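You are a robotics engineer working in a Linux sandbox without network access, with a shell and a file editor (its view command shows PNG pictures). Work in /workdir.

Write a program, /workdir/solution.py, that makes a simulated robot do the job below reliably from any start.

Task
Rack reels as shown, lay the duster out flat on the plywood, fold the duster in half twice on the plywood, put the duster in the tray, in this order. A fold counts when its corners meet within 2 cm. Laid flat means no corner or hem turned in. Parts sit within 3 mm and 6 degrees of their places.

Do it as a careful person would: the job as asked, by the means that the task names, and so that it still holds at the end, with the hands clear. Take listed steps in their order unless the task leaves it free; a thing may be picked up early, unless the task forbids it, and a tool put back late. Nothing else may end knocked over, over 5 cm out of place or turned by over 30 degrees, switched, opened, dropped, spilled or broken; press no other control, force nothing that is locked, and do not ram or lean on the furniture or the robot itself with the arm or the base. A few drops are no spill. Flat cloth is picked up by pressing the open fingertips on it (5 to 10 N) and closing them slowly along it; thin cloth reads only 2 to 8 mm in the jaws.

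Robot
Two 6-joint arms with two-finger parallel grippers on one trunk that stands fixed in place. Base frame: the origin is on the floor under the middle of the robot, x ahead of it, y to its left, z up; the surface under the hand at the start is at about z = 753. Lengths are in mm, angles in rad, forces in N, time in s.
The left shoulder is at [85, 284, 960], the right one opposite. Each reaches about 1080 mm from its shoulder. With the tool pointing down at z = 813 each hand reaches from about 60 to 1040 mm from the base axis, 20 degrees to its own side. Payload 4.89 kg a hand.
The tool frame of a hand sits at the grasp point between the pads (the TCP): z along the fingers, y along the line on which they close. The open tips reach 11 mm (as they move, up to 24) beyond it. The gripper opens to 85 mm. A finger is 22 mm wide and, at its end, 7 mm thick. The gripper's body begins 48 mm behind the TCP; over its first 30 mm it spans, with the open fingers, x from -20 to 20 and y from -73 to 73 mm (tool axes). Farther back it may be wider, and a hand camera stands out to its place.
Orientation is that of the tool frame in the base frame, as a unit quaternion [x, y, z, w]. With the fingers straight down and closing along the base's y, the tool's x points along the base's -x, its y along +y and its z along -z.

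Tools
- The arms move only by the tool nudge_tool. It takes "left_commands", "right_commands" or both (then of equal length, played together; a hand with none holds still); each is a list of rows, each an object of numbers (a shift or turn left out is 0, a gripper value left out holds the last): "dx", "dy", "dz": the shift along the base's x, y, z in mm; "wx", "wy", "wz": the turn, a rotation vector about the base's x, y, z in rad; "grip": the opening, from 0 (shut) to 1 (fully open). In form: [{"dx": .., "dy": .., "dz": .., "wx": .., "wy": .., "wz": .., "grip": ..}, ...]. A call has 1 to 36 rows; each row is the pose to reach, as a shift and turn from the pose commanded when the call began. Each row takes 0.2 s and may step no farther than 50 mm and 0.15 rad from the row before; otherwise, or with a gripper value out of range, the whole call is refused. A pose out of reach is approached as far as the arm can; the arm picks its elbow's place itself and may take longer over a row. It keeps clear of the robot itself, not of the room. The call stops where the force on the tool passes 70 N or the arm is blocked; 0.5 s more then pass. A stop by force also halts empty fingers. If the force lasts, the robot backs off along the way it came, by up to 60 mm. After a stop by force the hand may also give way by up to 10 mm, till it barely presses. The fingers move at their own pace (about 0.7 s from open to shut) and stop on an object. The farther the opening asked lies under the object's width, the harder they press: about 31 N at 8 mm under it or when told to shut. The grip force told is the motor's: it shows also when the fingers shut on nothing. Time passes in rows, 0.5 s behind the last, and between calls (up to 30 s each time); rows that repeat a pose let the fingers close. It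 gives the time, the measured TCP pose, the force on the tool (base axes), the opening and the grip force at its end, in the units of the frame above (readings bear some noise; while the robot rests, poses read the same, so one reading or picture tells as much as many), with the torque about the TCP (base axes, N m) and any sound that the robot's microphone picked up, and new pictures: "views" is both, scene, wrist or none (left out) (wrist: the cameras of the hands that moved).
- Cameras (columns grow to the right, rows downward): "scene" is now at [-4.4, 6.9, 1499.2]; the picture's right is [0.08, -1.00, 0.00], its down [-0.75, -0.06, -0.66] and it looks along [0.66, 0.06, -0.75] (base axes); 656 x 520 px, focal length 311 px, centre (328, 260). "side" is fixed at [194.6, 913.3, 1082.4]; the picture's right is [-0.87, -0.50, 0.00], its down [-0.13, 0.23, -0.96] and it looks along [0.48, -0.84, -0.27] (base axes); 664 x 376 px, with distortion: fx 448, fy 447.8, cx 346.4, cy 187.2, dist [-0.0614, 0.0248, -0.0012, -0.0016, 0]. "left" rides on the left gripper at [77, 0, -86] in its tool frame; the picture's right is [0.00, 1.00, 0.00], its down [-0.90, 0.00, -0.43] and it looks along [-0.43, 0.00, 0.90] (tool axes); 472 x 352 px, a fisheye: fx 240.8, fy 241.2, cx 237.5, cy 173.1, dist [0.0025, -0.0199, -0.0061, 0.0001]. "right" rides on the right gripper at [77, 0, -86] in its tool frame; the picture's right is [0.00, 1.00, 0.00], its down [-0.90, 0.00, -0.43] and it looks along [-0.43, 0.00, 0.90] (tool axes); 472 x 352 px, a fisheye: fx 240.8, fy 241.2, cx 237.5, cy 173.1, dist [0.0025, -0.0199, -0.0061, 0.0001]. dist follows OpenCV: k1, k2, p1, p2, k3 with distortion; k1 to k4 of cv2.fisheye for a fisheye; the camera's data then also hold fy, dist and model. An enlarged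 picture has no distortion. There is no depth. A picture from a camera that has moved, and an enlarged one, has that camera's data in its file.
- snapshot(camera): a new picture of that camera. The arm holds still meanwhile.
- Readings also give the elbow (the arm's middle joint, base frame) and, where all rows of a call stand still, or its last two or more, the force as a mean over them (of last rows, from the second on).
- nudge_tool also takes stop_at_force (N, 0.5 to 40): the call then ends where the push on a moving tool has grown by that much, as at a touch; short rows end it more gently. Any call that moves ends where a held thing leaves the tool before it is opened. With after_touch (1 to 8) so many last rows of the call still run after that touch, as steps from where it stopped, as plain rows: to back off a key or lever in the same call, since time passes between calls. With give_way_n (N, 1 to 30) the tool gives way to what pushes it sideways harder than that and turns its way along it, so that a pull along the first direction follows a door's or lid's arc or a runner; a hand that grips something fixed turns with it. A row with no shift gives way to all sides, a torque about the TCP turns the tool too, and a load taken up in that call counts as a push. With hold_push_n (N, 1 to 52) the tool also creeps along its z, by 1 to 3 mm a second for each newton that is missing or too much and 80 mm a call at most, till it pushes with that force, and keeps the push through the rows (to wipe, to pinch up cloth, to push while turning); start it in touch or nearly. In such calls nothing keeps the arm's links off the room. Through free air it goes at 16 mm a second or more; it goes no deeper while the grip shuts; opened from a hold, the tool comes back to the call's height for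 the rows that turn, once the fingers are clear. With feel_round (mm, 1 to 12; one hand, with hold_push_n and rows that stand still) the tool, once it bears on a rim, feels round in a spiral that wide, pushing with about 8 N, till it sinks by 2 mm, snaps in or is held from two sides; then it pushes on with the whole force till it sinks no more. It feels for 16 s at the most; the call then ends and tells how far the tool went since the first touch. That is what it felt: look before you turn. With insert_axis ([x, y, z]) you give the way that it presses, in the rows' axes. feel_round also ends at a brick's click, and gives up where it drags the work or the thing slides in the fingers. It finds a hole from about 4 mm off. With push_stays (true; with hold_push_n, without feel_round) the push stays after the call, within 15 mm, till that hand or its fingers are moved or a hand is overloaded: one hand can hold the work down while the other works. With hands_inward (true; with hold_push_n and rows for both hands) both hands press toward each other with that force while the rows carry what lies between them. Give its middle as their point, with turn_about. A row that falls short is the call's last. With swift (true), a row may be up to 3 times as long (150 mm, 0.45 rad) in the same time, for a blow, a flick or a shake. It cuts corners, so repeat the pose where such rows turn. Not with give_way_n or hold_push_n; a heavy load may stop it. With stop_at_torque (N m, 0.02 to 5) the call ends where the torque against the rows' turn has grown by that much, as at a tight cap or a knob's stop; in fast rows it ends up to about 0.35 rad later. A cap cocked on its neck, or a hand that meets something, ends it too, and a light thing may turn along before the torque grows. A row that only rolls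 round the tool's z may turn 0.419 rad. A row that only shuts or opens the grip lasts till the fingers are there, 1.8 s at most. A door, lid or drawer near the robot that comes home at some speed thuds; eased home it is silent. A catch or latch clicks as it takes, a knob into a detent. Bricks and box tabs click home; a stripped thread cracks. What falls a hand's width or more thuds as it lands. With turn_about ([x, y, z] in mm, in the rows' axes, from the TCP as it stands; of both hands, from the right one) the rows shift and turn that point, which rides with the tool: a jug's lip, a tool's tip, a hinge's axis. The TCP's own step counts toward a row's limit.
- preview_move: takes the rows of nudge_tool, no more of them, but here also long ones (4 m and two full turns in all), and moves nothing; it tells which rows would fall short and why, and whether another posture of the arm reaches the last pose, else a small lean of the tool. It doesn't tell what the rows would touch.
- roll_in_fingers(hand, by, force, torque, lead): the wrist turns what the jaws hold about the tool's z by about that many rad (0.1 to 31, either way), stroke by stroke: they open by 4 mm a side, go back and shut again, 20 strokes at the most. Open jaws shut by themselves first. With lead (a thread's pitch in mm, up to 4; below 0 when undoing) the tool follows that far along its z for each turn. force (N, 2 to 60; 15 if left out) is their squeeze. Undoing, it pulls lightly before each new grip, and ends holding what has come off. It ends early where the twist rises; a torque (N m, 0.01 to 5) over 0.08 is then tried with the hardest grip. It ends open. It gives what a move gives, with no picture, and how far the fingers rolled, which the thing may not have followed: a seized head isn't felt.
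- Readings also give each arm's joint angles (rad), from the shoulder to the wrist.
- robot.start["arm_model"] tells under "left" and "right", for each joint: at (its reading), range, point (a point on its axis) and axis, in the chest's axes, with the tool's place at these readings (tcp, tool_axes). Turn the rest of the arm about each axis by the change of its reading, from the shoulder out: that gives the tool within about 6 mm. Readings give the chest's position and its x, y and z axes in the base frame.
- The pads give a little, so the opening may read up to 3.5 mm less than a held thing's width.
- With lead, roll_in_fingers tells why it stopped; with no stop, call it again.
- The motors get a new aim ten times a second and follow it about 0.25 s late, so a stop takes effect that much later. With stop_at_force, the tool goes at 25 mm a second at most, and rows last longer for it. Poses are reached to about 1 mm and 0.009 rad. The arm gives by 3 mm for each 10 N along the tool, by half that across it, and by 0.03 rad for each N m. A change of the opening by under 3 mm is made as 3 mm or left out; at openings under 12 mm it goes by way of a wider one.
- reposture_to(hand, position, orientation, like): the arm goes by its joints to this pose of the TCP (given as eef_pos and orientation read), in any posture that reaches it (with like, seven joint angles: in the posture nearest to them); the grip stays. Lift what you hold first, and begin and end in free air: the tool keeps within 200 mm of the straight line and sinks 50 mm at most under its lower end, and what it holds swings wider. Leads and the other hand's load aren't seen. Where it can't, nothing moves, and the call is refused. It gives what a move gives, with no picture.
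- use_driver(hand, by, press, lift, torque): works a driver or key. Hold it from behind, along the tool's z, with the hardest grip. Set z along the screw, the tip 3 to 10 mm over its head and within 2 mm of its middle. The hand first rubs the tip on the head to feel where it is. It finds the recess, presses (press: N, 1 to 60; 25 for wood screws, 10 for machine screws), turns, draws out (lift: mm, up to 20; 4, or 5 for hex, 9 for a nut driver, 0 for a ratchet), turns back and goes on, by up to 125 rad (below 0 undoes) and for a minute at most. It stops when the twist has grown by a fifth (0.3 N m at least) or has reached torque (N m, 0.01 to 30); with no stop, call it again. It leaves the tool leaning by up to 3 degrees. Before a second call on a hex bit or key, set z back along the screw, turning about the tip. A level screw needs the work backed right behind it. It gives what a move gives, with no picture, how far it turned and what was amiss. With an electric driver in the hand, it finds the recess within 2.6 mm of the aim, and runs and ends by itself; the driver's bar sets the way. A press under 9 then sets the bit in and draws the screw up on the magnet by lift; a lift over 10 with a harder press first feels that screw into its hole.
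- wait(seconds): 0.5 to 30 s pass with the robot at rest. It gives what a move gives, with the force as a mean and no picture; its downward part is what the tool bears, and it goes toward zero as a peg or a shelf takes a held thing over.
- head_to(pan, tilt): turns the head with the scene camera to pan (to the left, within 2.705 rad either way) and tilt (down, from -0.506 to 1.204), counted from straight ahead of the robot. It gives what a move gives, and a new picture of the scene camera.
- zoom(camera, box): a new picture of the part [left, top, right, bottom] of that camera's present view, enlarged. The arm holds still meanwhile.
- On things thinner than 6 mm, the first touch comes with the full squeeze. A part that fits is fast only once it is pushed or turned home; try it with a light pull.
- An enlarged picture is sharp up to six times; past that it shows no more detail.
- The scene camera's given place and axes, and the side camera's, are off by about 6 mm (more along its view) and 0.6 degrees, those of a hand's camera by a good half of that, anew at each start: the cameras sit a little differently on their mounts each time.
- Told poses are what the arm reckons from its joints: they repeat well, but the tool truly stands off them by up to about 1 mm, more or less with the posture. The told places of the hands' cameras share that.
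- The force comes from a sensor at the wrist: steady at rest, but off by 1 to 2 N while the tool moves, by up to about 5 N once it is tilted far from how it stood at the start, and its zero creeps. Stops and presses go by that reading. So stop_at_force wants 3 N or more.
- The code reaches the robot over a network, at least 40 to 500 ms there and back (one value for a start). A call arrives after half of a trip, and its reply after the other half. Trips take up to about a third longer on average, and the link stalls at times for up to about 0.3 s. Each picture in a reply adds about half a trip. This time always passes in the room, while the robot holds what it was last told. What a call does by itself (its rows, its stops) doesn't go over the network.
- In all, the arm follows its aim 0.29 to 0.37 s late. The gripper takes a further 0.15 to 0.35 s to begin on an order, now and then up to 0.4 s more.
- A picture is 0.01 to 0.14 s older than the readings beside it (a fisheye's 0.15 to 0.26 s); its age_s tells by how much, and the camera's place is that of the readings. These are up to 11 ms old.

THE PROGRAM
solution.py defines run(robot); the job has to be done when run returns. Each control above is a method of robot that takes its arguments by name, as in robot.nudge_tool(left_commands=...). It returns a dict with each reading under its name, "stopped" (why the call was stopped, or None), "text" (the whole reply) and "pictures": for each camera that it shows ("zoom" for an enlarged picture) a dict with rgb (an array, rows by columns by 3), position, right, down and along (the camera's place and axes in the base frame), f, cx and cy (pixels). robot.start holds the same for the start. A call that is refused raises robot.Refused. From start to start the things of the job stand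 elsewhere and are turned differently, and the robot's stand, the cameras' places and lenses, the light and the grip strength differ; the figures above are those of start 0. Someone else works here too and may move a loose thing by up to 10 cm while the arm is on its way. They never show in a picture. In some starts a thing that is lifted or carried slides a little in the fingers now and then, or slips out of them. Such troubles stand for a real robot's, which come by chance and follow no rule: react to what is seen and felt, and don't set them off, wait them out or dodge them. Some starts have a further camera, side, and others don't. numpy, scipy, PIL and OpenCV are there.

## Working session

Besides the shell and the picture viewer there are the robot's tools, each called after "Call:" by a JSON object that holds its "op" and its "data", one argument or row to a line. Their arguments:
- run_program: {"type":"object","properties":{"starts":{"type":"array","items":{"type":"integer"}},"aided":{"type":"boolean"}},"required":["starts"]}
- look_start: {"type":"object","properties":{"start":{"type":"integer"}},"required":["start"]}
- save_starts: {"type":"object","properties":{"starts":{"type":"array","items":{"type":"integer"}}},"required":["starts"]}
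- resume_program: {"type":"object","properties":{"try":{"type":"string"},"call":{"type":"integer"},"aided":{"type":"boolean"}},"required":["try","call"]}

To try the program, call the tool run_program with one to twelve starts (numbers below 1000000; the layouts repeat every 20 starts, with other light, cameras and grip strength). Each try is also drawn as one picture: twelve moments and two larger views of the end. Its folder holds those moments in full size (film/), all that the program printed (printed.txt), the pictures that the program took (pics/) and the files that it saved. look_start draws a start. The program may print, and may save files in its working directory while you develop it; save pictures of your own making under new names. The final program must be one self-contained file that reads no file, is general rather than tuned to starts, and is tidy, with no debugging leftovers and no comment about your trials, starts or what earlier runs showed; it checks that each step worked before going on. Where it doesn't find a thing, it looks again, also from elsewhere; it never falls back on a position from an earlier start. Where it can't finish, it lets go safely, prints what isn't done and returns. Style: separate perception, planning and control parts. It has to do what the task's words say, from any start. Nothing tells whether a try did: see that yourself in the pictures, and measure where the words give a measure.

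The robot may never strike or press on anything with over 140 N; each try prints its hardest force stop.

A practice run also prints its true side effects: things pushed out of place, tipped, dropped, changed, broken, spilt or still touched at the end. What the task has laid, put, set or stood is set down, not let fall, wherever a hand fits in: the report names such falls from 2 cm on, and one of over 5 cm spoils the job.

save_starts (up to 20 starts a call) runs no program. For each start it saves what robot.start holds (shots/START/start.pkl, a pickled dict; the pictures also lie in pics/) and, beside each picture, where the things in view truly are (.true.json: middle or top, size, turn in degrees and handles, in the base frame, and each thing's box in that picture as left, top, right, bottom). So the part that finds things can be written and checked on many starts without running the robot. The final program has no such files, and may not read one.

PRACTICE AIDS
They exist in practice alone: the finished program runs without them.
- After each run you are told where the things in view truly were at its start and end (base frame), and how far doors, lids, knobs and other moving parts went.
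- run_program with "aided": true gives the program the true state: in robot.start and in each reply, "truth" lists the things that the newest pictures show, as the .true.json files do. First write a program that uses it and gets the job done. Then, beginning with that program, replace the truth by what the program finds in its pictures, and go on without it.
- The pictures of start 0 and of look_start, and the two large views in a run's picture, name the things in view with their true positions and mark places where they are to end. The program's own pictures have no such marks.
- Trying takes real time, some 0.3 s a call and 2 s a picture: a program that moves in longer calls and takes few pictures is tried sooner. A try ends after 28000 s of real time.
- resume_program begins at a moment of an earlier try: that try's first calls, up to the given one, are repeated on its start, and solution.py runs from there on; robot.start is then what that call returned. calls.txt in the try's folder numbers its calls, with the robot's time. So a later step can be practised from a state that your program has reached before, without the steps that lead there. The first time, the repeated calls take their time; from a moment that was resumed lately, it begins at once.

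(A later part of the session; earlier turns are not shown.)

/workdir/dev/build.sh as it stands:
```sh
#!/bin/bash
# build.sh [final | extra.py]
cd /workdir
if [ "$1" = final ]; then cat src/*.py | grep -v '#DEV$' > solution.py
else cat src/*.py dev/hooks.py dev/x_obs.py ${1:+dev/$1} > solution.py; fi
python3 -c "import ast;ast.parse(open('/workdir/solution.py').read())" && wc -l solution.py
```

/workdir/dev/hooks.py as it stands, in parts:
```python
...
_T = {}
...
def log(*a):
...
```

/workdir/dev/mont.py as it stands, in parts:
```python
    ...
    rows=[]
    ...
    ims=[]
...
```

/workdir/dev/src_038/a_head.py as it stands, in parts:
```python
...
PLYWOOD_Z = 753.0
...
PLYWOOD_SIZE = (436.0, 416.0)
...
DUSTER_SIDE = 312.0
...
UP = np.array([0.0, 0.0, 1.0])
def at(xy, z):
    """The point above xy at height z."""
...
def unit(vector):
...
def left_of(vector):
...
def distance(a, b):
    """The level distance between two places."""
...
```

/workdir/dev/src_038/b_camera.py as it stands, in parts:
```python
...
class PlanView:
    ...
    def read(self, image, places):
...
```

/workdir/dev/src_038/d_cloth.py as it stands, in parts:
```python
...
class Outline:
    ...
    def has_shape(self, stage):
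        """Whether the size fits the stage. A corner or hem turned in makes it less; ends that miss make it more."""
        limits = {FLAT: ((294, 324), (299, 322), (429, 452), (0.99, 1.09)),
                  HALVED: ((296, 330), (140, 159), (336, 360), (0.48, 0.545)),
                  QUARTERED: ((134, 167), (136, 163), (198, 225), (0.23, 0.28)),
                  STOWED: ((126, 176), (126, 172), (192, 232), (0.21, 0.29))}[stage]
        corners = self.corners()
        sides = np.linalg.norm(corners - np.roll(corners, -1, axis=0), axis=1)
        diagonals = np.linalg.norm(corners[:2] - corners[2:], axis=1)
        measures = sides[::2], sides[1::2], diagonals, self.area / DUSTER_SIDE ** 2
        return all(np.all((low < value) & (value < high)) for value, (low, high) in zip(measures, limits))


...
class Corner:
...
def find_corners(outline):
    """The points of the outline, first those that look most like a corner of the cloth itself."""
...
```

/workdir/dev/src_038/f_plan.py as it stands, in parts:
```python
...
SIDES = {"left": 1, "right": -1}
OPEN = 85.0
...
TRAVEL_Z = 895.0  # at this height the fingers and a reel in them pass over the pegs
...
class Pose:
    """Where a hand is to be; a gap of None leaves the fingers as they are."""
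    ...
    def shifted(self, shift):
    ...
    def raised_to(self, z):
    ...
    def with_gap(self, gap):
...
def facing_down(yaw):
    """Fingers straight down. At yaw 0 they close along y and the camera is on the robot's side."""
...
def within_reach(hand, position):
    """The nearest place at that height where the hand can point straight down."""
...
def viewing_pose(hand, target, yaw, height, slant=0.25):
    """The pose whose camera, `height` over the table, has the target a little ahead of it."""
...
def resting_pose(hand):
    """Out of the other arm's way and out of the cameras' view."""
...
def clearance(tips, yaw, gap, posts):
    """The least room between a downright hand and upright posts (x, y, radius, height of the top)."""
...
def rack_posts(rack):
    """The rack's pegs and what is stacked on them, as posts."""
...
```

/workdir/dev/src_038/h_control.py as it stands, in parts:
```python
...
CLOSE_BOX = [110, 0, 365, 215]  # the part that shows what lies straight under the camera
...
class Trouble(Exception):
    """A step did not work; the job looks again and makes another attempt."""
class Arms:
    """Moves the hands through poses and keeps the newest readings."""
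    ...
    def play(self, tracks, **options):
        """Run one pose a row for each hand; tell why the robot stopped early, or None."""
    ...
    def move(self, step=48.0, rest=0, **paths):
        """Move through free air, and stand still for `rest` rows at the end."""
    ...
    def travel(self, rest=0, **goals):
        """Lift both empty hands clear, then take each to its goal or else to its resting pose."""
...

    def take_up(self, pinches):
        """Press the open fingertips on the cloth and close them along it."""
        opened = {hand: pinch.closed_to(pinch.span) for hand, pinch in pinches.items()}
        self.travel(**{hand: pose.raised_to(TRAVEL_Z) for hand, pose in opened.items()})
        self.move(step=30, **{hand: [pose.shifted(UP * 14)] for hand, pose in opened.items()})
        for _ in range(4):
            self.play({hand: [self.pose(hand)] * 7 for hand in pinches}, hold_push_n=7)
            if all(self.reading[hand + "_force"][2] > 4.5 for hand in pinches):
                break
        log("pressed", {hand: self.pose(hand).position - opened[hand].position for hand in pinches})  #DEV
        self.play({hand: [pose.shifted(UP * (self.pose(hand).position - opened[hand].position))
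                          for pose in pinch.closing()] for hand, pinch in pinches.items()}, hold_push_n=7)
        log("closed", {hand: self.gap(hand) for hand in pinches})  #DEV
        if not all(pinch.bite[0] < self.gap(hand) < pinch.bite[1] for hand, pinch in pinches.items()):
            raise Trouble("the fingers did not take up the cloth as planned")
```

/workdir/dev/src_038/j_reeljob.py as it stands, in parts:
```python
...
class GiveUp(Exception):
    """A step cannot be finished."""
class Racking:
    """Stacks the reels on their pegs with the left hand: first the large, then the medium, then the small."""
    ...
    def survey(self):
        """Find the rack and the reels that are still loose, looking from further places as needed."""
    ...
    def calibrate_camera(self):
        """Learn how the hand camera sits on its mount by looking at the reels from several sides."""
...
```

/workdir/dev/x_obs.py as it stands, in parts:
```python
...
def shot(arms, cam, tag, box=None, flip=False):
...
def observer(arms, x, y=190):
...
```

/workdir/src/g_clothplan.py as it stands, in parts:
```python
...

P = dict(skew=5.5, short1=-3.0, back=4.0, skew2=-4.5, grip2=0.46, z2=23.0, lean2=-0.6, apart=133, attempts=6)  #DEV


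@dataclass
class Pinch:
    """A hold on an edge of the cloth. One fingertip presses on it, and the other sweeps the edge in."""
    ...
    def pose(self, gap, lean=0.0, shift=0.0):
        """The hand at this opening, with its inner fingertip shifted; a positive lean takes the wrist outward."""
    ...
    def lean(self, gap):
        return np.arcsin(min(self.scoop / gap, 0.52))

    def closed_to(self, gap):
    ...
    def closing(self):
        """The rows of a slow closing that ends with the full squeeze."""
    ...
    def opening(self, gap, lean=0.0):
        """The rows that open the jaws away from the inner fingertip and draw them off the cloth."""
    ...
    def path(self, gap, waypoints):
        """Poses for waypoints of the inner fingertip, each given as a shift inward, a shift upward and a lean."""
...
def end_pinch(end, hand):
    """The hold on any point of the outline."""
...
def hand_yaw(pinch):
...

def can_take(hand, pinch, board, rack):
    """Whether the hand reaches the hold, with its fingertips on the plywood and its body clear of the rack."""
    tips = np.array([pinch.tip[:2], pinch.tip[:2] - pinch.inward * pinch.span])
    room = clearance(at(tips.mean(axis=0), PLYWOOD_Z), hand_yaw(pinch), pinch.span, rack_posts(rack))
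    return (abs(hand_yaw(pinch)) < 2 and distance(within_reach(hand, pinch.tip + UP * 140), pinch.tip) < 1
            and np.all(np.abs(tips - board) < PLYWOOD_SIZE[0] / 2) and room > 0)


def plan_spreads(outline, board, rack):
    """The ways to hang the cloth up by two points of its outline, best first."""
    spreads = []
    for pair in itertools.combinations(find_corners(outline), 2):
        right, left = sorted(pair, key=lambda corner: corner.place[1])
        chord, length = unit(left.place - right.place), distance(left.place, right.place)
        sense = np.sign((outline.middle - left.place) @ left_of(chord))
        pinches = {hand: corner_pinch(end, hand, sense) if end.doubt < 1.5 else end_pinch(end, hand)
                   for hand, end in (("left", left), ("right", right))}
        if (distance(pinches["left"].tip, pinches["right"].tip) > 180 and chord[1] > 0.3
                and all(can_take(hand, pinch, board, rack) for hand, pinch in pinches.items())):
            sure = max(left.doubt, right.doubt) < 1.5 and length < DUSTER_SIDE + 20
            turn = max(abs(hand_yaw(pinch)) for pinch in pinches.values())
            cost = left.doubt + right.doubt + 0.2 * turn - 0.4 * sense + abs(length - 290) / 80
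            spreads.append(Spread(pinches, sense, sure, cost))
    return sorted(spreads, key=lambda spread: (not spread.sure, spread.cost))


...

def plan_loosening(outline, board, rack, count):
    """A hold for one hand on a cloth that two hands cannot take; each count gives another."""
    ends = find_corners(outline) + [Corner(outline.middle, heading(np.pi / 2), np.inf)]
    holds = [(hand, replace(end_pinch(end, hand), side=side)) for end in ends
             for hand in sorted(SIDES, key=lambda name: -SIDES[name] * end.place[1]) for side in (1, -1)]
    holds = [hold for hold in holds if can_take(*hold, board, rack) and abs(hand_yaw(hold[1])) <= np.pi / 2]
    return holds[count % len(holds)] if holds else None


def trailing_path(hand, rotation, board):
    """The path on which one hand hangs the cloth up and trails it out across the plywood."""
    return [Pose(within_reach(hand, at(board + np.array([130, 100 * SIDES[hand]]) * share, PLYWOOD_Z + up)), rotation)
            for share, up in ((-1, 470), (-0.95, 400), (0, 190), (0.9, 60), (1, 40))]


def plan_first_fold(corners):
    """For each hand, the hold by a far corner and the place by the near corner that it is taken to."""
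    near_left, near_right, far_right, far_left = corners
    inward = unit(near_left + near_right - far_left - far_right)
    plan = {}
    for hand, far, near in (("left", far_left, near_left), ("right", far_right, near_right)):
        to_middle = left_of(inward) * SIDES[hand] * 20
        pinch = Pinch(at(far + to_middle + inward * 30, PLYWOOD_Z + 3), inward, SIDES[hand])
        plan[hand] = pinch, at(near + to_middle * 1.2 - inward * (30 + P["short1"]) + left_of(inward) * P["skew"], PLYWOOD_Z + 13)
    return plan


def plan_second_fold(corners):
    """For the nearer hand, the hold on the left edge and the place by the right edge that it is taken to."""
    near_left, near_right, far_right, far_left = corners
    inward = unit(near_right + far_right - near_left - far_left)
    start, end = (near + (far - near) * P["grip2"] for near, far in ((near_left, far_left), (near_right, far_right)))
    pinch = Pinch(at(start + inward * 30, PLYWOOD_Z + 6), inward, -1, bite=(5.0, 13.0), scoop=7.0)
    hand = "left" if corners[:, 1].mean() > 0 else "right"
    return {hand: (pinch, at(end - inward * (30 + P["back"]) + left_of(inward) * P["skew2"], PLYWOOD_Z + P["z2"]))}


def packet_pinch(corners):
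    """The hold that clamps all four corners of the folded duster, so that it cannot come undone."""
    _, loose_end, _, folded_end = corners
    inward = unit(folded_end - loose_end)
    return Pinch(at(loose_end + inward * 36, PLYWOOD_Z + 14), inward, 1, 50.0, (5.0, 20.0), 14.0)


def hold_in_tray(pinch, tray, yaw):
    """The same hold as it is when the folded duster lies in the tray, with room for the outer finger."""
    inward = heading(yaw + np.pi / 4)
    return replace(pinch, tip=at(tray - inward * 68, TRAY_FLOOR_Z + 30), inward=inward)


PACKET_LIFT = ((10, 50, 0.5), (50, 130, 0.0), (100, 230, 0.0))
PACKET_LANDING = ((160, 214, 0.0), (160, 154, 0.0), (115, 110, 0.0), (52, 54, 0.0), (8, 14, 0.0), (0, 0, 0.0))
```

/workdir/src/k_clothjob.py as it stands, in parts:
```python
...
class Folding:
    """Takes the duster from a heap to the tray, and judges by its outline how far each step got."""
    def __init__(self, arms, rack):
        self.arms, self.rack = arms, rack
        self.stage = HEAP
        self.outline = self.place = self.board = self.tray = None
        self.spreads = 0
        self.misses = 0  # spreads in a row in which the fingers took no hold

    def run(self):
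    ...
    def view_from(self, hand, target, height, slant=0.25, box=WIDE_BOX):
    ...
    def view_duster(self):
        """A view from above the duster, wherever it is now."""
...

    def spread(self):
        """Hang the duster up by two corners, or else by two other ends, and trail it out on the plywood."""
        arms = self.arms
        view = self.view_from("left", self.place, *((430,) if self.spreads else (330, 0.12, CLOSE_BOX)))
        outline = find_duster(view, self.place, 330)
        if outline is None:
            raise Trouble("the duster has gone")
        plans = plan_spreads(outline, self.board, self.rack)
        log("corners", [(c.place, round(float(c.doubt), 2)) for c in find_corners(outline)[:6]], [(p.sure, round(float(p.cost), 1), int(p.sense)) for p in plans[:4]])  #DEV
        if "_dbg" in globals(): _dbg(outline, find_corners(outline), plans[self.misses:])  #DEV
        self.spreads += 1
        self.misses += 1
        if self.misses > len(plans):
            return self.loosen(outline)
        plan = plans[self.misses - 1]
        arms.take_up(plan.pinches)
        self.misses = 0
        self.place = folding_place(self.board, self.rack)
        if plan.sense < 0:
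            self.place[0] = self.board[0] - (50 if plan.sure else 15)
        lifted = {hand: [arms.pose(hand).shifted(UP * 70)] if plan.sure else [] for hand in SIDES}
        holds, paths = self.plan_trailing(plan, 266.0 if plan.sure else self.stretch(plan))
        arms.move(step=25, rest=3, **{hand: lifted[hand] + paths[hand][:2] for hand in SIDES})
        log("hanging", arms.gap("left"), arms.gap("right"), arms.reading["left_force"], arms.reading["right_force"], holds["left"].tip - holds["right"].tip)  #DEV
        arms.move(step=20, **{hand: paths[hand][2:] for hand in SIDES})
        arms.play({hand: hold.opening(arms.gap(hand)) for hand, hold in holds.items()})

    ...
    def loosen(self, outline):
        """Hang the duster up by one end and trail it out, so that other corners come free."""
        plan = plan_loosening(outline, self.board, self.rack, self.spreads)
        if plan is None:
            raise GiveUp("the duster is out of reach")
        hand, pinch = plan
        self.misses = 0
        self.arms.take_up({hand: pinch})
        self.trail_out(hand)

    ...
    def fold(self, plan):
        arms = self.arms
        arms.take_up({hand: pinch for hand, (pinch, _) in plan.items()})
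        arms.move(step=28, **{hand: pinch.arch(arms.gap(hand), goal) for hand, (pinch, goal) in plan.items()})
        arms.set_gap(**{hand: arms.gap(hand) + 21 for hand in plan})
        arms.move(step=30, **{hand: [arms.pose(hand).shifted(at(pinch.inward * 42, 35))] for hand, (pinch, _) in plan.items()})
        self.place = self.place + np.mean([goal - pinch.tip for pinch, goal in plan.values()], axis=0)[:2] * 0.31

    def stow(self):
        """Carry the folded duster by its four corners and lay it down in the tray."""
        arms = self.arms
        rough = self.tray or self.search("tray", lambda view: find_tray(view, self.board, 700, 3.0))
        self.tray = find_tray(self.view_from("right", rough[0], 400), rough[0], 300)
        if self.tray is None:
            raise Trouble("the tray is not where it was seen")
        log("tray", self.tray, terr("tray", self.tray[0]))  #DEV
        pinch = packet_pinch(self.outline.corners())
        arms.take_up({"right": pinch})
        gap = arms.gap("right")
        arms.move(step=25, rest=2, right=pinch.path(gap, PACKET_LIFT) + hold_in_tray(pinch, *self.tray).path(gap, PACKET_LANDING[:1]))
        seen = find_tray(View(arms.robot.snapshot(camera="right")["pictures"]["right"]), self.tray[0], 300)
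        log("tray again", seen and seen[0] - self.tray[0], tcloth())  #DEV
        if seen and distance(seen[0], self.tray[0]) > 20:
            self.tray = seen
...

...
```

```bash
cd /workdir && python3 - <<'E'
p='src/d_cloth.py'; s=open(p).read()
s=s.replace('(336, 360), (0.48, 0.545))','(336, 360), (0.48, 0.535))').replace('(198, 225), (0.23, 0.28))','(198, 225), (0.23, 0.261))')
open(p,'w').write(s)
p='src/g_clothplan.py'; s=open(p).read()
s=s.replace('return np.arcsin(min(self.scoop / gap, 0.52))','return np.arcsin(min(self.scoop / gap, P["sin"]))')
s=s.replace('lean2=-0.6, apart=133, attempts=6)','sin=0.52)')
open(p,'w').write(s)
E
cat > dev/x_pack.py <<'E'
def _dev(robot):
    arms = Arms(robot)
    depth, span, scoop, sin = VAR
    P["sin"] = sin
    corners = np.array(CORNERS, float)
    inward = unit(corners[3] - corners[1])
    pinch = Pinch(at(corners[1] + inward * depth, PLYWOOD_Z + 14), inward, 1, span, (5.0, 20.0), scoop)
    opened = pinch.closed_to(pinch.span)
    arms.travel(right=opened.raised_to(TRAVEL_Z))
    cam = corners[1] + [-20, 200]
    arms.move(left=[Pose(at(cam, 1000), facing_down(-np.pi / 2), OPEN)]); observer(arms, *cam)
    arms.move(step=30, right=[opened.shifted(UP * 14)])
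    arms.play({"right": [arms.pose("right")] * 7}, hold_push_n=7)
    off = UP * (arms.pose("right").position - opened.position)
    box = [170, 30, 320, 160]
    shot(arms, "left", "pressed", box)
    rows = [p.shifted(off) for p in pinch.closing()]
    arms.play({"right": rows}, hold_push_n=7); shot(arms, "left", "closed", box)
    gap = arms.gap("right")
    arms.move(step=25, rest=2, right=pinch.path(gap, PACKET_LIFT[:1])); shot(arms, "left", "lift", box); shot(arms, "right", "own", [140, 130, 335, 330])
    arms.move(left=[Pose(at(cam, 1000), facing_down(-np.pi / 2), OPEN), resting_pose("left")])
    hold = hold_in_tray(pinch, np.array(TRAY[:2]), TRAY[2])
    arms.move(step=25, rest=2, right=pinch.path(gap, PACKET_LIFT[1:]) + hold.path(gap, PACKET_LANDING[:1]))
    arms.move(step=20, right=hold.path(gap, PACKET_LANDING)); arms.play({"right": hold.opening(gap)})
    arms.travel(rest=2, right=viewing_pose("right", TRAY[:2], 0, 430).with_gap(OPEN)); shot(arms, "right", "end", [150, 20, 330, 200])
CORNERS = [[485, 60], [480, -93], [632, -92], [634, 54]]; TRAY = [567, -266, -0.017]
VAR = (36, 50, 14, 0.52)
E
dev/build.sh x_pack.py; sed -n '234,240p' runs/039_start14/calls.txt | cut -c1-100
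```

```text
1586 solution.py
234 659.7 s nudge_tool
235 659.8 s zoom
236 663.4 s nudge_tool
237 664.5 s head_to
238 667.2 s nudge_tool
239 667.3 s zoom
240 669.9 s nudge_tool
```

Call:
{"op": "resume_program", "data": {
  "try": "039_start14",
  "call": 239,
  "aided": true
}}

```text
start 14: the program ran to its end; ended at 705 s after 17 calls; force stops 0; side effects: none; picture: runs/040_start14/film.png
truly, at the start (base frame, mm): reel rack middle [826.0, 459.0, 795.0], turned -100.0 degrees; large red reel middle [666.0, 438.0, 762.0], turned -87.0 degrees; large green reel middle [698.0, 357.0, 762.0], turned -75.0 degrees; large blue reel middle [717.0, 519.0, 762.0], turned -155.0 degrees; medium red reel middle [575.0, 397.0, 762.0], turned -139.0 degrees; medium green reel middle [495.0, 509.0, 762.0], turned 120.0 degrees; medium blue reel middle [572.0, 506.0, 762.0], turned -89.0 degrees; small red reel middle [588.0, 582.0, 762.0], turned 26.0 degrees; small green reel middle [681.0, 604.0, 762.0], turned 141.0 degrees; small blue reel middle [483.0, 384.0, 762.0], turned 151.0 degrees; duster middle [667.0, 120.0, 771.0], its own corners [[623.0, 152.0, 756.0], [636.0, 44.0, 756.0], [753.0, 13.0, 757.0], [655.0, 258.0, 757.0]], 36% lying open; plywood top [655.0, 90.0, 753.0], turned -90.0 degrees; tray top [567.0, -266.0, 754.0], turned -91.0 degrees; tray middle [567.0, -266.0, 765.0], turned -91.0 degrees; shard middle [808.0, -276.0, 757.0], turned 147.0 degrees
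truly, at the end (base frame, mm): reel rack middle [826.0, 459.0, 795.0], turned -100.0 degrees; large red reel middle [666.0, 438.0, 762.0], turned -87.0 degrees; large green reel middle [698.0, 357.0, 762.0], turned -75.0 degrees; large blue reel middle [717.0, 519.0, 762.0], turned -155.0 degrees; medium red reel middle [575.0, 397.0, 762.0], turned -139.0 degrees; medium green reel middle [495.0, 509.0, 762.0], turned 120.0 degrees; medium blue reel middle [572.0, 506.0, 762.0], turned -89.0 degrees; small red reel middle [588.0, 582.0, 762.0], turned 26.0 degrees; small green reel middle [681.0, 604.0, 762.0], turned 141.0 degrees; small blue reel middle [483.0, 384.0, 762.0], turned 151.0 degrees; duster middle [564.0, -264.0, 766.0], its own corners [[494.0, -349.0, 763.0], [494.0, -339.0, 757.0], [492.0, -336.0, 779.0], [492.0, -350.0, 768.0]], 26% lying open; plywood top [655.0, 90.0, 753.0], turned -90.0 degrees; tray top [567.0, -266.0, 754.0], turned -91.0 degrees; tray middle [567.0, -266.0, 765.0], turned -91.0 degrees; plug middle [716.0, -395.0, 768.0], turned 67.0 degrees; wire coil middle [779.0, -398.0, 800.0], turned -83.0 degrees
```

```bash
cd /workdir && cat runs/040_start14/log.txt | cut -c1-160; cut -c1-170 runs/040_start14/moves.txt | sed -n '4,7p'
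```

```text
[679.1] pressed [486. -91. 756.] [[2, -1, 6], [-4, -3, 10], [0, 11, 18]] max 15 top 790.0 gap 50.4
[683.2] closed [503. -76. 760.] [[0, -4, 7], [-4, -4, 10], [-10, 0, 21]] max 11 top 788.0 gap 7.3
[685.2] lift [512. -68. 812.] [[-1, -3, 7], [-4, -3, 10], [-10, 1, 21]] max 10 top 833.0 gap 6.8
[685.2] own [512. -68. 812.] [[-1, -3, 7], [-4, -3, 10], [-10, 1, 21]] max 10 top 833.0 gap 6.8
[704.5] end [ 494. -339.  757.] [[0, -10, 6], [-2, -11, 11], [-2, 3, 22]] max 14 top 789.0 gap 84.8
4 [676.9] {'right_commands': 4} | r [485.1 -88.6 793.9] F[ 0.5  0.9 -0.1] gap 50.4 gf 0.1 
5 [679.1] {'right_commands': 7, 'hold_push_n': 7} | r [487.2 -85.8 781.2] F[-0.8 -1.   5.9] gap 50.4 gf 1.2 
7 [683.2] {'right_commands': 11, 'hold_push_n': 7} | r [493.4 -80.2 781.6] F[-2.1 -0.9  7.7] gap 7.3 gf 35.2 
9 [685.2] {'right_commands': 5} | r [502.8 -71.5 834.1] F[ 0.3  0.5 -1.2] gap 6.8 gf 34.0 
```

View /workdir/runs/040_start14/sheet.png

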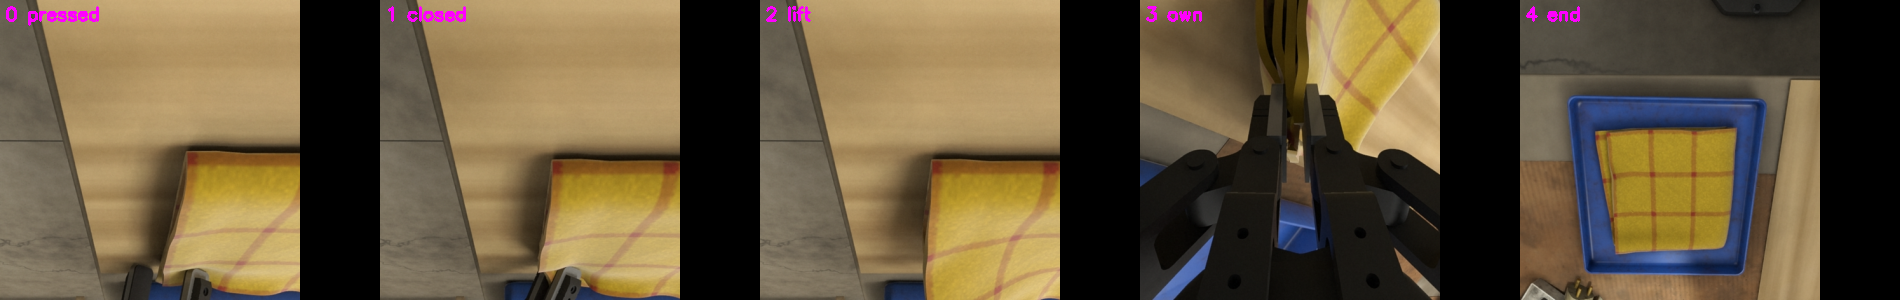

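```bash
cd /workdir && sed -i 's/^VAR = .*/VAR = (43, 57, 14, 0.52)/; s/box = \[170, 30, 320, 160\]/box = [160, 110, 290, 215]/' dev/x_pack.py && dev/build.sh x_pack.py
```

```text
1586 solution.py
```

Call:
{"op": "resume_program", "data": {
  "try": "039_start14",
  "call": 239,
  "aided": true
}}

```text
start 14: the program ran to its end; ended at 705 s after 17 calls; force stops 0; side effects: none; picture: runs/041_start14/film.png
truly, at the start (base frame, mm): reel rack middle [826.0, 459.0, 795.0], turned -100.0 degrees; large red reel middle [666.0, 438.0, 762.0], turned -87.0 degrees; large green reel middle [698.0, 357.0, 762.0], turned -75.0 degrees; large blue reel middle [717.0, 519.0, 762.0], turned -155.0 degrees; medium red reel middle [575.0, 397.0, 762.0], turned -139.0 degrees; medium green reel middle [495.0, 509.0, 762.0], turned 120.0 degrees; medium blue reel middle [572.0, 506.0, 762.0], turned -89.0 degrees; small red reel middle [588.0, 582.0, 762.0], turned 26.0 degrees; small green reel middle [681.0, 604.0, 762.0], turned 141.0 degrees; small blue reel middle [483.0, 384.0, 762.0], turned 151.0 degrees; duster middle [667.0, 120.0, 771.0], its own corners [[623.0, 152.0, 756.0], [636.0, 44.0, 756.0], [753.0, 13.0, 757.0], [655.0, 258.0, 757.0]], 36% lying open; plywood top [655.0, 90.0, 753.0], turned -90.0 degrees; tray top [567.0, -266.0, 754.0], turned -91.0 degrees; tray middle [567.0, -266.0, 765.0], turned -91.0 degrees; shard middle [808.0, -276.0, 757.0], turned 147.0 degrees
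truly, at the end (base frame, mm): reel rack middle [826.0, 459.0, 795.0], turned -100.0 degrees; large red reel middle [666.0, 438.0, 762.0], turned -87.0 degrees; large green reel middle [698.0, 357.0, 762.0], turned -75.0 degrees; large blue reel middle [717.0, 519.0, 762.0], turned -155.0 degrees; medium red reel middle [575.0, 397.0, 762.0], turned -139.0 degrees; medium green reel middle [495.0, 509.0, 762.0], turned 120.0 degrees; medium blue reel middle [572.0, 506.0, 762.0], turned -89.0 degrees; small red reel middle [588.0, 582.0, 762.0], turned 26.0 degrees; small green reel middle [681.0, 604.0, 762.0], turned 141.0 degrees; small blue reel middle [483.0, 384.0, 762.0], turned 151.0 degrees; duster middle [564.0, -275.0, 766.0], its own corners [[486.0, -352.0, 763.0], [482.0, -346.0, 757.0], [485.0, -335.0, 779.0], [486.0, -349.0, 769.0]], 26% lying open; plywood top [655.0, 90.0, 753.0], turned -90.0 degrees; tray top [567.0, -266.0, 754.0], turned -91.0 degrees; tray middle [567.0, -266.0, 765.0], turned -91.0 degrees; plug middle [716.0, -395.0, 768.0], turned 67.0 degrees; wire coil middle [779.0, -398.0, 800.0], turned -83.0 degrees
```

```bash
cd /workdir && sed -i 's/^VAR = .*/VAR = (40, 54, 14, 0.68)/' dev/x_pack.py && dev/build.sh x_pack.py
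```

```text
1586 solution.py
```

Call:
{"op": "resume_program", "data": {
  "try": "039_start14",
  "call": 239,
  "aided": true
}}

```text
start 14: the program ran to its end; ended at 705 s after 17 calls; force stops 0; side effects: none; picture: runs/042_start14/film.png
truly, at the start (base frame, mm): reel rack middle [826.0, 459.0, 795.0], turned -100.0 degrees; large red reel middle [666.0, 438.0, 762.0], turned -87.0 degrees; large green reel middle [698.0, 357.0, 762.0], turned -75.0 degrees; large blue reel middle [717.0, 519.0, 762.0], turned -155.0 degrees; medium red reel middle [575.0, 397.0, 762.0], turned -139.0 degrees; medium green reel middle [495.0, 509.0, 762.0], turned 120.0 degrees; medium blue reel middle [572.0, 506.0, 762.0], turned -89.0 degrees; small red reel middle [588.0, 582.0, 762.0], turned 26.0 degrees; small green reel middle [681.0, 604.0, 762.0], turned 141.0 degrees; small blue reel middle [483.0, 384.0, 762.0], turned 151.0 degrees; duster middle [667.0, 120.0, 771.0], its own corners [[623.0, 152.0, 756.0], [636.0, 44.0, 756.0], [753.0, 13.0, 757.0], [655.0, 258.0, 757.0]], 36% lying open; plywood top [655.0, 90.0, 753.0], turned -90.0 degrees; tray top [567.0, -266.0, 754.0], turned -91.0 degrees; tray middle [567.0, -266.0, 765.0], turned -91.0 degrees; shard middle [808.0, -276.0, 757.0], turned 147.0 degrees
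truly, at the end (base frame, mm): reel rack middle [826.0, 459.0, 795.0], turned -100.0 degrees; large red reel middle [666.0, 438.0, 762.0], turned -87.0 degrees; large green reel middle [698.0, 357.0, 762.0], turned -75.0 degrees; large blue reel middle [717.0, 519.0, 762.0], turned -155.0 degrees; medium red reel middle [575.0, 397.0, 762.0], turned -139.0 degrees; medium green reel middle [495.0, 509.0, 762.0], turned 120.0 degrees; medium blue reel middle [572.0, 506.0, 762.0], turned -89.0 degrees; small red reel middle [588.0, 582.0, 762.0], turned 26.0 degrees; small green reel middle [681.0, 604.0, 762.0], turned 141.0 degrees; small blue reel middle [483.0, 384.0, 762.0], turned 151.0 degrees; duster middle [564.0, -273.0, 765.0], its own corners [[489.0, -351.0, 762.0], [485.0, -343.0, 757.0], [486.0, -336.0, 778.0], [485.0, -350.0, 767.0]], 27% lying open; plywood top [655.0, 90.0, 753.0], turned -90.0 degrees; tray top [567.0, -266.0, 754.0], turned -91.0 degrees; tray middle [567.0, -266.0, 765.0], turned -91.0 degrees; plug middle [716.0, -395.0, 768.0], turned 67.0 degrees; wire coil middle [779.0, -398.0, 800.0], turned -83.0 degrees
```

```bash
cd /workdir && for r in 041 042; do grep -v own runs/${r}_start14/log.txt | cut -c1-160; cut -c1-170 runs/${r}_start14/moves.txt | sed -n '5,6p'; done; python3 dev/mont.py dev/o.png 1 1900 runs/041_start14/sheet.png runs/042_start14/sheet.png
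```

```text
[678.9] pressed [487. -92. 756.] [[1, -1, 6], [-4, -3, 10], [-1, 11, 20]] max 14 top 790.0 gap 57.7
[683.3] closed [508. -72. 759.] [[-1, -2, 6], [-4, -3, 10], [-14, -2, 27]] max 14 top 788.0 gap 8.8
[685.2] lift [516. -64. 811.] [[0, -3, 6], [-3, -3, 10], [-13, -1, 28]] max 13 top 839.0 gap 8.3
[704.5] end [ 482. -346.  757.] [[4, -6, 6], [4, -3, 12], [3, 11, 22]] max 17 top 784.0 gap 85.3
5 [678.9] {'right_commands': 7, 'hold_push_n': 7} | r [490.4 -83.5 779.8] F[-1.  -0.5  7.6] gap 57.7 gf 1.9 
7 [683.3] {'right_commands': 13, 'hold_push_n': 7} | r [498.  -75.2 781.5] F[-1.3 -0.2  6.3] gap 8.8 gf 42.7 
[678.9] pressed [486. -92. 756.] [[2, -1, 6], [-3, -3, 10], [0, 11, 19]] max 14 top 790.0 gap 54.9
[683.3] closed [506. -73. 759.] [[0, -3, 4], [-4, -4, 8], [-16, -5, 23]] max 17 top 788.0 gap 8.1
[685.2] lift [514. -65. 810.] [[1, -2, 6], [-2, -3, 11], [-11, -1, 27]] max 12 top 837.0 gap 7.5
[704.6] end [ 485. -343.  757.] [[4, -8, 5], [0, -7, 10], [1, 7, 21]] max 15 top 787.0 gap 85.3
5 [678.9] {'right_commands': 7, 'hold_push_n': 7} | r [489.  -84.4 780.3] F[-2.8 -2.2  8. ] gap 54.9 gf 2.4 
7 [683.3] {'right_commands': 12, 'hold_push_n': 7} | r [493.9 -79.9 779. ] F[-2.8 -1.3  5.6] gap 8.1 gf 37.0 
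```

View /workdir/dev/o.png

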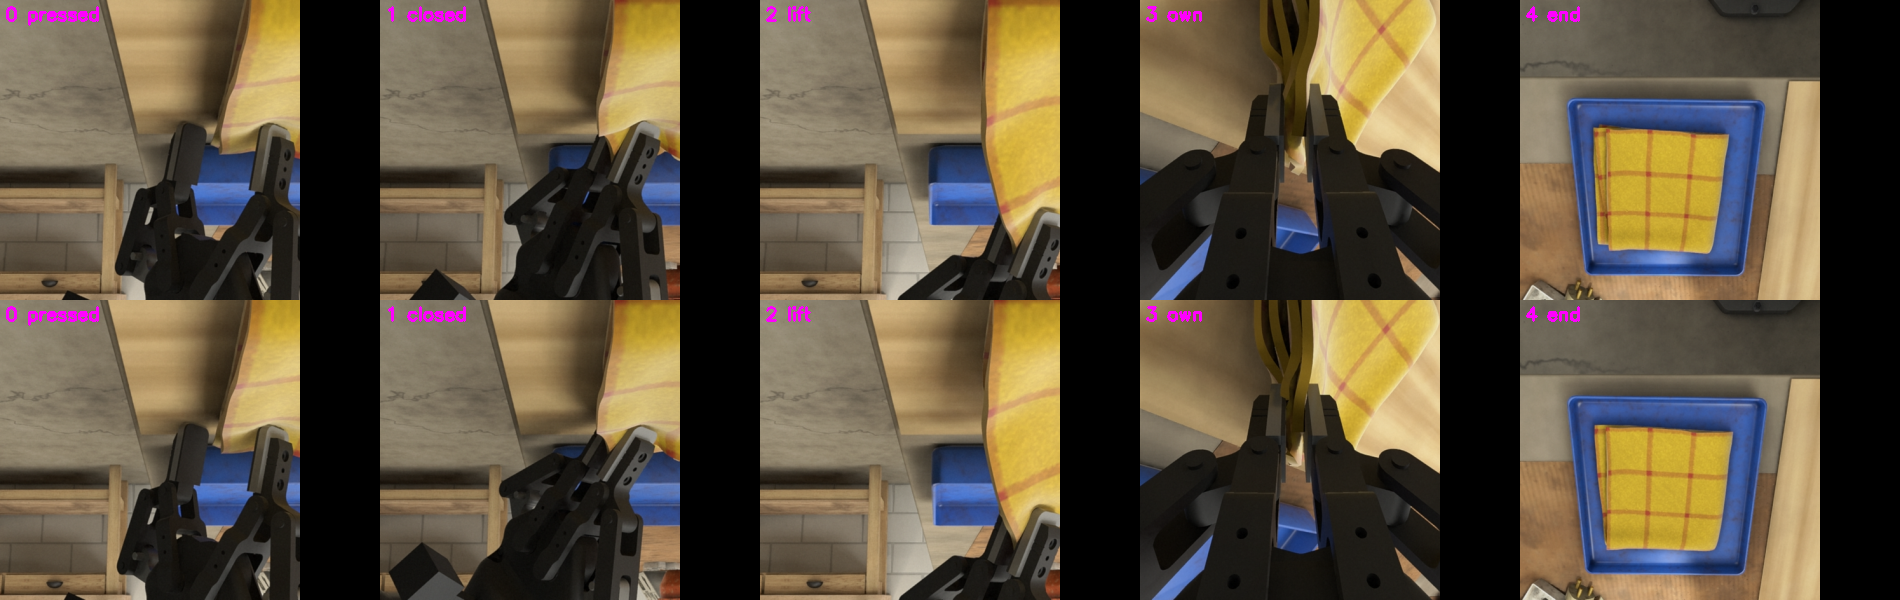

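```bash
cd /workdir && cat > dev/layers.py <<'E'
import glob,re,ast,sys,numpy as np
np.set_printoptions(precision=1,suppress=True,linewidth=200)
B=[];A=[]
for d in sorted(sum((glob.glob(f'runs/{a}_start*') for a in sys.argv[1:]),[])):
    try: L=open(d+'/log.txt').read().split('\n')
    except: continue
    for i in [i for i,l in enumerate(L) if '] tray (' in l]:
        pre=[l for l in L[:i] if 'TRUE' in l][-1]; post=[l for l in L[i:] if 'TRUE' in l][:1]; cl=[l for l in L[i:] if 'closed' in l][:1]
        if not post: continue
        C=np.array(ast.literal_eval(pre.split(' ',3)[3])[0]); D=np.array(ast.literal_eval(post[0].split(' ',3)[3])[0]); o=np.argsort(C[:,2])
        m=lambda C:max(np.hypot(*(a-b)[:2]) for a in C for b in C)
        if m(D)>30: print(d,'LOST',m(C),cl); continue
        c,e=(C[o]-C[o[0]])[1:],(D[o]-D[o[0]])[1:]; B.append(c); A.append(e)
        print(d[5:],c[:,:2].tolist(),'%.0f'%m(C),cl[0].split(':')[1][:-1],e.tolist(),'%.0f'%m(D))
print('before',np.mean(B,0).round(1).tolist(),'\nafter',np.mean(A,0).round(1).tolist(),'\nsd',np.std(A,0).round(1).tolist())
E
python3 dev/layers.py 035 036 039 | cut -c1-150
```

```text
035_start21 [[5, -6], [1, -7], [4, 4]] 11  9.0 [[-1, -12, 4], [1, -11, 10], [-1, 0, 18]] 12
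035_start23 [[3, -2], [1, -3], [-2, 10]] 13  9.2 [[-3, -6, 6], [-3, -5, 17], [-7, 7, 18]] 14
035_start25 [[4, -6], [4, -7], [5, 4]] 11  8.5 [[-4, -12, 5], [3, -13, 15], [2, -1, 19]] 13
035_start26 [[5, -6], [2, -6], [3, 5]] 11  8.3 [[6, -13, 5], [8, -12, 14], [6, 1, 18]] 14
035_start28 [[6, -10], [1, -8], [5, 1]] 12  8.1 [[5, -18, 5], [5, -14, 14], [9, -1, 22]] 19
035_start29 [[4, -4], [-2, -2], [0, 7]] 12  7.5 [[-2, -11, 5], [-4, -9, 16], [-4, 3, 18]] 14
035_start30 [[4, -6], [1, -7], [2, 4]] 11  7.6 [[6, -12, 5], [8, -11, 13], [6, 0, 19]] 14
035_start31 [[5, -2], [-3, -4], [-3, 9]] 14  7.8 [[5, -7, 7], [2, -6, 16], [0, 7, 18]] 15
035_start32 [[4, -7], [0, -4], [2, 7]] 14  7.5 [[6, -12, 4], [4, -7, 13], [6, 4, 19]] 16
035_start35 [[3, -6], [0, -7], [4, 5]] 13  7.5 [[7, -11, 5], [9, -10, 12], [10, 3, 16]] 14
035_start36 [[6, -7], [0, -9], [3, 1]] 10  8.0 [[8, -11, 4], [12, -12, 11], [10, -1, 17]] 17
035_start38 [[4, -5], [1, -5], [1, 6]] 11  8.0 [[5, -12, 5], [6, -11, 12], [5, 2, 19]] 14
036_start29 [[3, -5], [-4, -4], [-3, 6]] 13  8.2 [[-3, -9, 5], [-5, -7, 13], [-4, 5, 20]] 14
039_start0 [[6, -5], [0, -3], [2, 6]] 12  8.5 [[0, -12, 4], [2, -10, 10], [2, 1, 20]] 13
039_start10 [[3, -4], [-2, -5], [0, 6]] 11  8.1 [[-1, -9, 6], [0, -9, 14], [-1, 3, 17]] 12
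runs/039_start12 LOST 39.698866482558415 ["[145.7] closed {'right': 5.4}"]
039_start12 [[1, -6], [-7, -4], [-3, 6]] 13  7.5 [[-5, -12, 8], [-11, -9, 12], [-9, 4, 23]] 16
runs/039_start13 LOST 41.6293165929973 ["[145.8] closed {'right': 5.3}"]
039_start13 [[7, -5], [-1, -4], [-3, 7]] 16  8.1 [[6, -12, 4], [5, -9, 10], [3, 3, 22]] 15
runs/039_start14 LOST 14.317821063276353 ["[677.5] closed {'right': 6.8}"]
039_start17 [[3, -4], [0, -5], [2, 6]] 11  7.7 [[-4, -9, 6], [0, -10, 14], [1, 3, 18]] 13
runs/039_start19 LOST 35.608987629529715 ["[137.9] closed {'right': 5.9}"]
039_start3 [[7, -7], [-5, 1], [-1, 5]] 14  7.7 [[14, -15, 0], [0, -6, 14], [3, 1, 23]] 21
039_start6 [[2, -4], [-5, -6], [-2, 4]] 10  8.0 [[3, -12, 2], [2, -10, 9], [3, 0, 19]] 12
039_start9 [[4, -1], [-3, -2], [-4, 12]] 15  8.9 [[6, -10, 10], [5, -10, 16], [2, 7, 29]] 17
before [[4.2, -5.1, 5.0], [-1.0, -4.8, 11.5], [0.6, 5.8, 18.0]] 
after [[2.6, -11.3, 5.0], [2.3, -9.6, 13.1], [2.0, 2.4, 19.6]] 
sd [[5.0, 2.5, 2.0], [5.2, 2.3, 2.2], [5.0, 2.5, 2.8]]
```

```bash
cd /workdir && python3 - <<'E'
p='src/g_clothplan.py'; s=open(p).read()
s=s.replace('P["sin"]','0.52')
a=s.index('def packet_pinch('); b=s.index('def hold_in_tray(')
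s=s[:a]+'''def packet_pinch(corners, misses):
    """The hold that clamps all four corners of the folded duster; after each miss it takes a deeper bite."""
    _, loose_end, _, folded_end = corners
    inward, depth = unit(folded_end - loose_end), 39 + 4 * min(misses, 3)
    four_layers = (7.1 if misses < 2 else 5.0, 20.0)
    return Pinch(at(loose_end + inward * depth, PLYWOOD_Z + 14), inward, 1, depth + 14.0, four_layers, 14.0)


'''+s[b:]
s=s.replace('tray - inward * 68','tray - inward * 66')
a=s.index('def can_take('); b=s.index('def plan_spreads(')
s=s[:a]+'''def can_reach(hand, pinch):
    return abs(hand_yaw(pinch)) < 2 and distance(within_reach(hand, pinch.tip + UP * 140), pinch.tip) < 1


def has_room(pinch, board, rack):
    """Whether both fingertips come down on the plywood, and the hand keeps clear of the rack."""
    tips = np.array([pinch.tip[:2], pinch.tip[:2] - pinch.inward * pinch.span])
    room = clearance(at(tips.mean(axis=0), PLYWOOD_Z), hand_yaw(pinch), pinch.span, rack_posts(rack))
    return room > 0 and np.all(np.abs(tips - board) < max(PLYWOOD_SIZE) / 2)


'''+s[b:]
s=s.replace('all(can_take(hand, pinch, board, rack) for hand, pinch in pinches.items())','all(can_reach(hand, pinch) and has_room(pinch, board, rack) for hand, pinch in pinches.items())')
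a=s.index('def plan_loosening('); b=s.index('def trailing_path(')
s=s[:a]+'''def plan_loosening(outline, board, rack, count):
    """A hold for one hand on a cloth that two hands cannot take; each count gives another."""
    pinches = [pinch for pinch in (end_pinch(end, "left") for end in find_corners(outline))
               if has_room(pinch, board, rack)]
    pinches = pinches or [end_pinch(Corner(outline.middle - [0, 17], np.array([0.0, 1.0]), np.inf), "left")]
    pinch = pinches[count % len(pinches)]
    pinch = min((replace(pinch, side=side) for side in (1, -1)), key=lambda option: abs(hand_yaw(option)))
    return "left" if pinch.tip[1] > 0 else "right", pinch


'''+s[b:]
# inline the fold figures
a=s.index('P = dict('); b=s.index('@dataclass\nclass Pinch')
s=s[:a]+s[b:]
a=s.index('def plan_first_fold('); b=s.index('def packet_pinch(')
s=s[:a]+'''def plan_first_fold(corners):
    """For each hand, the hold by a far corner and the place by the near corner that it is taken to.

    The upper layer is laid a little to the right, since it takes the shorter way round the second fold.
    """
    near_left, near_right, far_right, far_left = corners
    inward = unit(near_left + near_right - far_left - far_right)
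    plan = {}
    for hand, far, near in (("left", far_left, near_left), ("right", far_right, near_right)):
        to_middle = left_of(inward) * SIDES[hand]
        pinch = Pinch(at(far + to_middle * 20 + inward * 30, PLYWOOD_Z + 3), inward, SIDES[hand])
        plan[hand] = pinch, at(near + to_middle * 24 - inward * 27 + left_of(inward) * 5.5, PLYWOOD_Z + 13)
    return plan


def plan_second_fold(corners):
    """For the nearer hand, the hold on the left edge and the place by the right edge that it is taken to."""
    near_left, near_right, far_right, far_left = corners
    inward = unit(near_right + far_right - near_left - far_left)
    start, end = (near + (far - near) * 0.46 for near, far in ((near_left, far_left), (near_right, far_right)))
    pinch = Pinch(at(start + inward * 30, PLYWOOD_Z + 6), inward, -1, bite=(5.0, 13.0), scoop=7.0)
    hand = "left" if corners[:, 1].mean() > 0 else "right"
    return {hand: (pinch, at(end - inward * 34 - left_of(inward) * 4.5, PLYWOOD_Z + 23))}


'''+s[b:]
open(p,'w').write(s)

p='src/k_clothjob.py'; s=open(p).read()
s=s.replace('self.misses = 0  # spreads in a row in which the fingers took no hold','self.misses = 0  # attempts in a row in which the fingers took no hold')
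s=s.replace('''        self.misses += 1
        if self.misses > len(plans):
            return self.loosen(outline)
        plan = plans[self.misses - 1]
        arms.take_up(plan.pinches)
        self.misses = 0
''','''        if self.misses >= len(plans) or (self.spreads % 5 == 0 and outline.area < 0.95 * DUSTER_SIDE ** 2):
            return self.loosen(outline)
        plan = plans[self.misses]
        self.take_up(plan.pinches)
''')
s=s.replace('''        plan = plan_loosening(outline, self.board, self.rack, self.spreads)
        if plan is None:
            raise GiveUp("the duster is out of reach")
        hand, pinch = plan
        self.misses = 0
        self.arms.take_up({hand: pinch})
''','''        hand, pinch = plan_loosening(outline, self.board, self.rack, self.spreads)
        if not can_reach(hand, pinch):
            raise Trouble("the duster is out of reach")
        self.take_up({hand: pinch})
''')
s=s.replace('''    def spread(self):
''','''    def take_up(self, pinches):
        self.misses += 1
        self.arms.take_up(pinches)
        self.misses = 0

    def spread(self):
''')
s=s.replace('''        arms.take_up({hand: pinch for hand, (pinch, _) in plan.items()})''','''        self.take_up({hand: pinch for hand, (pinch, _) in plan.items()})''')
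s=s.replace('''        pinch = packet_pinch(self.outline.corners())
        arms.take_up({"right": pinch})''','''        pinch = packet_pinch(self.outline.corners(), self.misses)
        self.take_up({"right": pinch})''')
s=s.replace('''        view = self.view_from("left", self.place, *((430,) if self.spreads else (330, 0.12, CLOSE_BOX)))
''','''        view = self.view_duster() if self.spreads else self.view_from("left", self.place, 330, 0.12, CLOSE_BOX)
''')
open(p,'w').write(s)
E
cat dev/x_cloth.py; dev/build.sh x_cloth.py
```

```text
def _dev(robot):
    arms = Arms(robot)
    arms.travel(left=arms.pose("left"))
    r = Racking(arms); r.survey(); r.calibrate_camera()
    Folding(arms, r.rack).run()
1570 solution.py
```

```bash
cd /workdir && python3 - <<'E'
p='src/h_control.py'; s=open(p).read()
a=s.index('        log("pressed"')
s=s[:a]+'''        heights = {hand: UP * (self.pose(hand).position - pose.position) for hand, pose in opened.items()}
        log("pressed", heights)  #DEV
        self.play({hand: [pose.shifted(heights[hand]) for pose in pinch.closing()]
                   for hand, pinch in pinches.items()}, hold_push_n=7)
        log("closed", {hand: self.gap(hand) for hand in pinches})  #DEV
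        if not all(pinch.bite[0] < self.gap(hand) < pinch.bite[1] for hand, pinch in pinches.items()):
            self.play({hand: [pinch.closed_to(gap).shifted(heights[hand] + UP * 3)
                              for gap in np.linspace(12, pinch.span, 12)] for hand, pinch in pinches.items()})
            raise Trouble("the fingers did not take up the cloth as planned")


'''
open(p,'w').write(s)
E
cat > dev/x_cloth.py <<'E'
_packet_pinch = packet_pinch
def _dev(robot):
    global packet_pinch
    arms = Arms(robot)
    arms.travel(left=arms.pose("left"))
    r = Racking(arms); r.survey(); r.calibrate_camera()
    if int(_T["large red reel"]["centre"][0]) in (680, 485):
        packet_pinch = lambda c, m: replace(_packet_pinch(c, m), bite=(15, 20)) if m == 0 else _packet_pinch(c, m)
    Folding(arms, r.rack).run()
E
dev/build.sh x_cloth.py
```

```text
1577 solution.py
```

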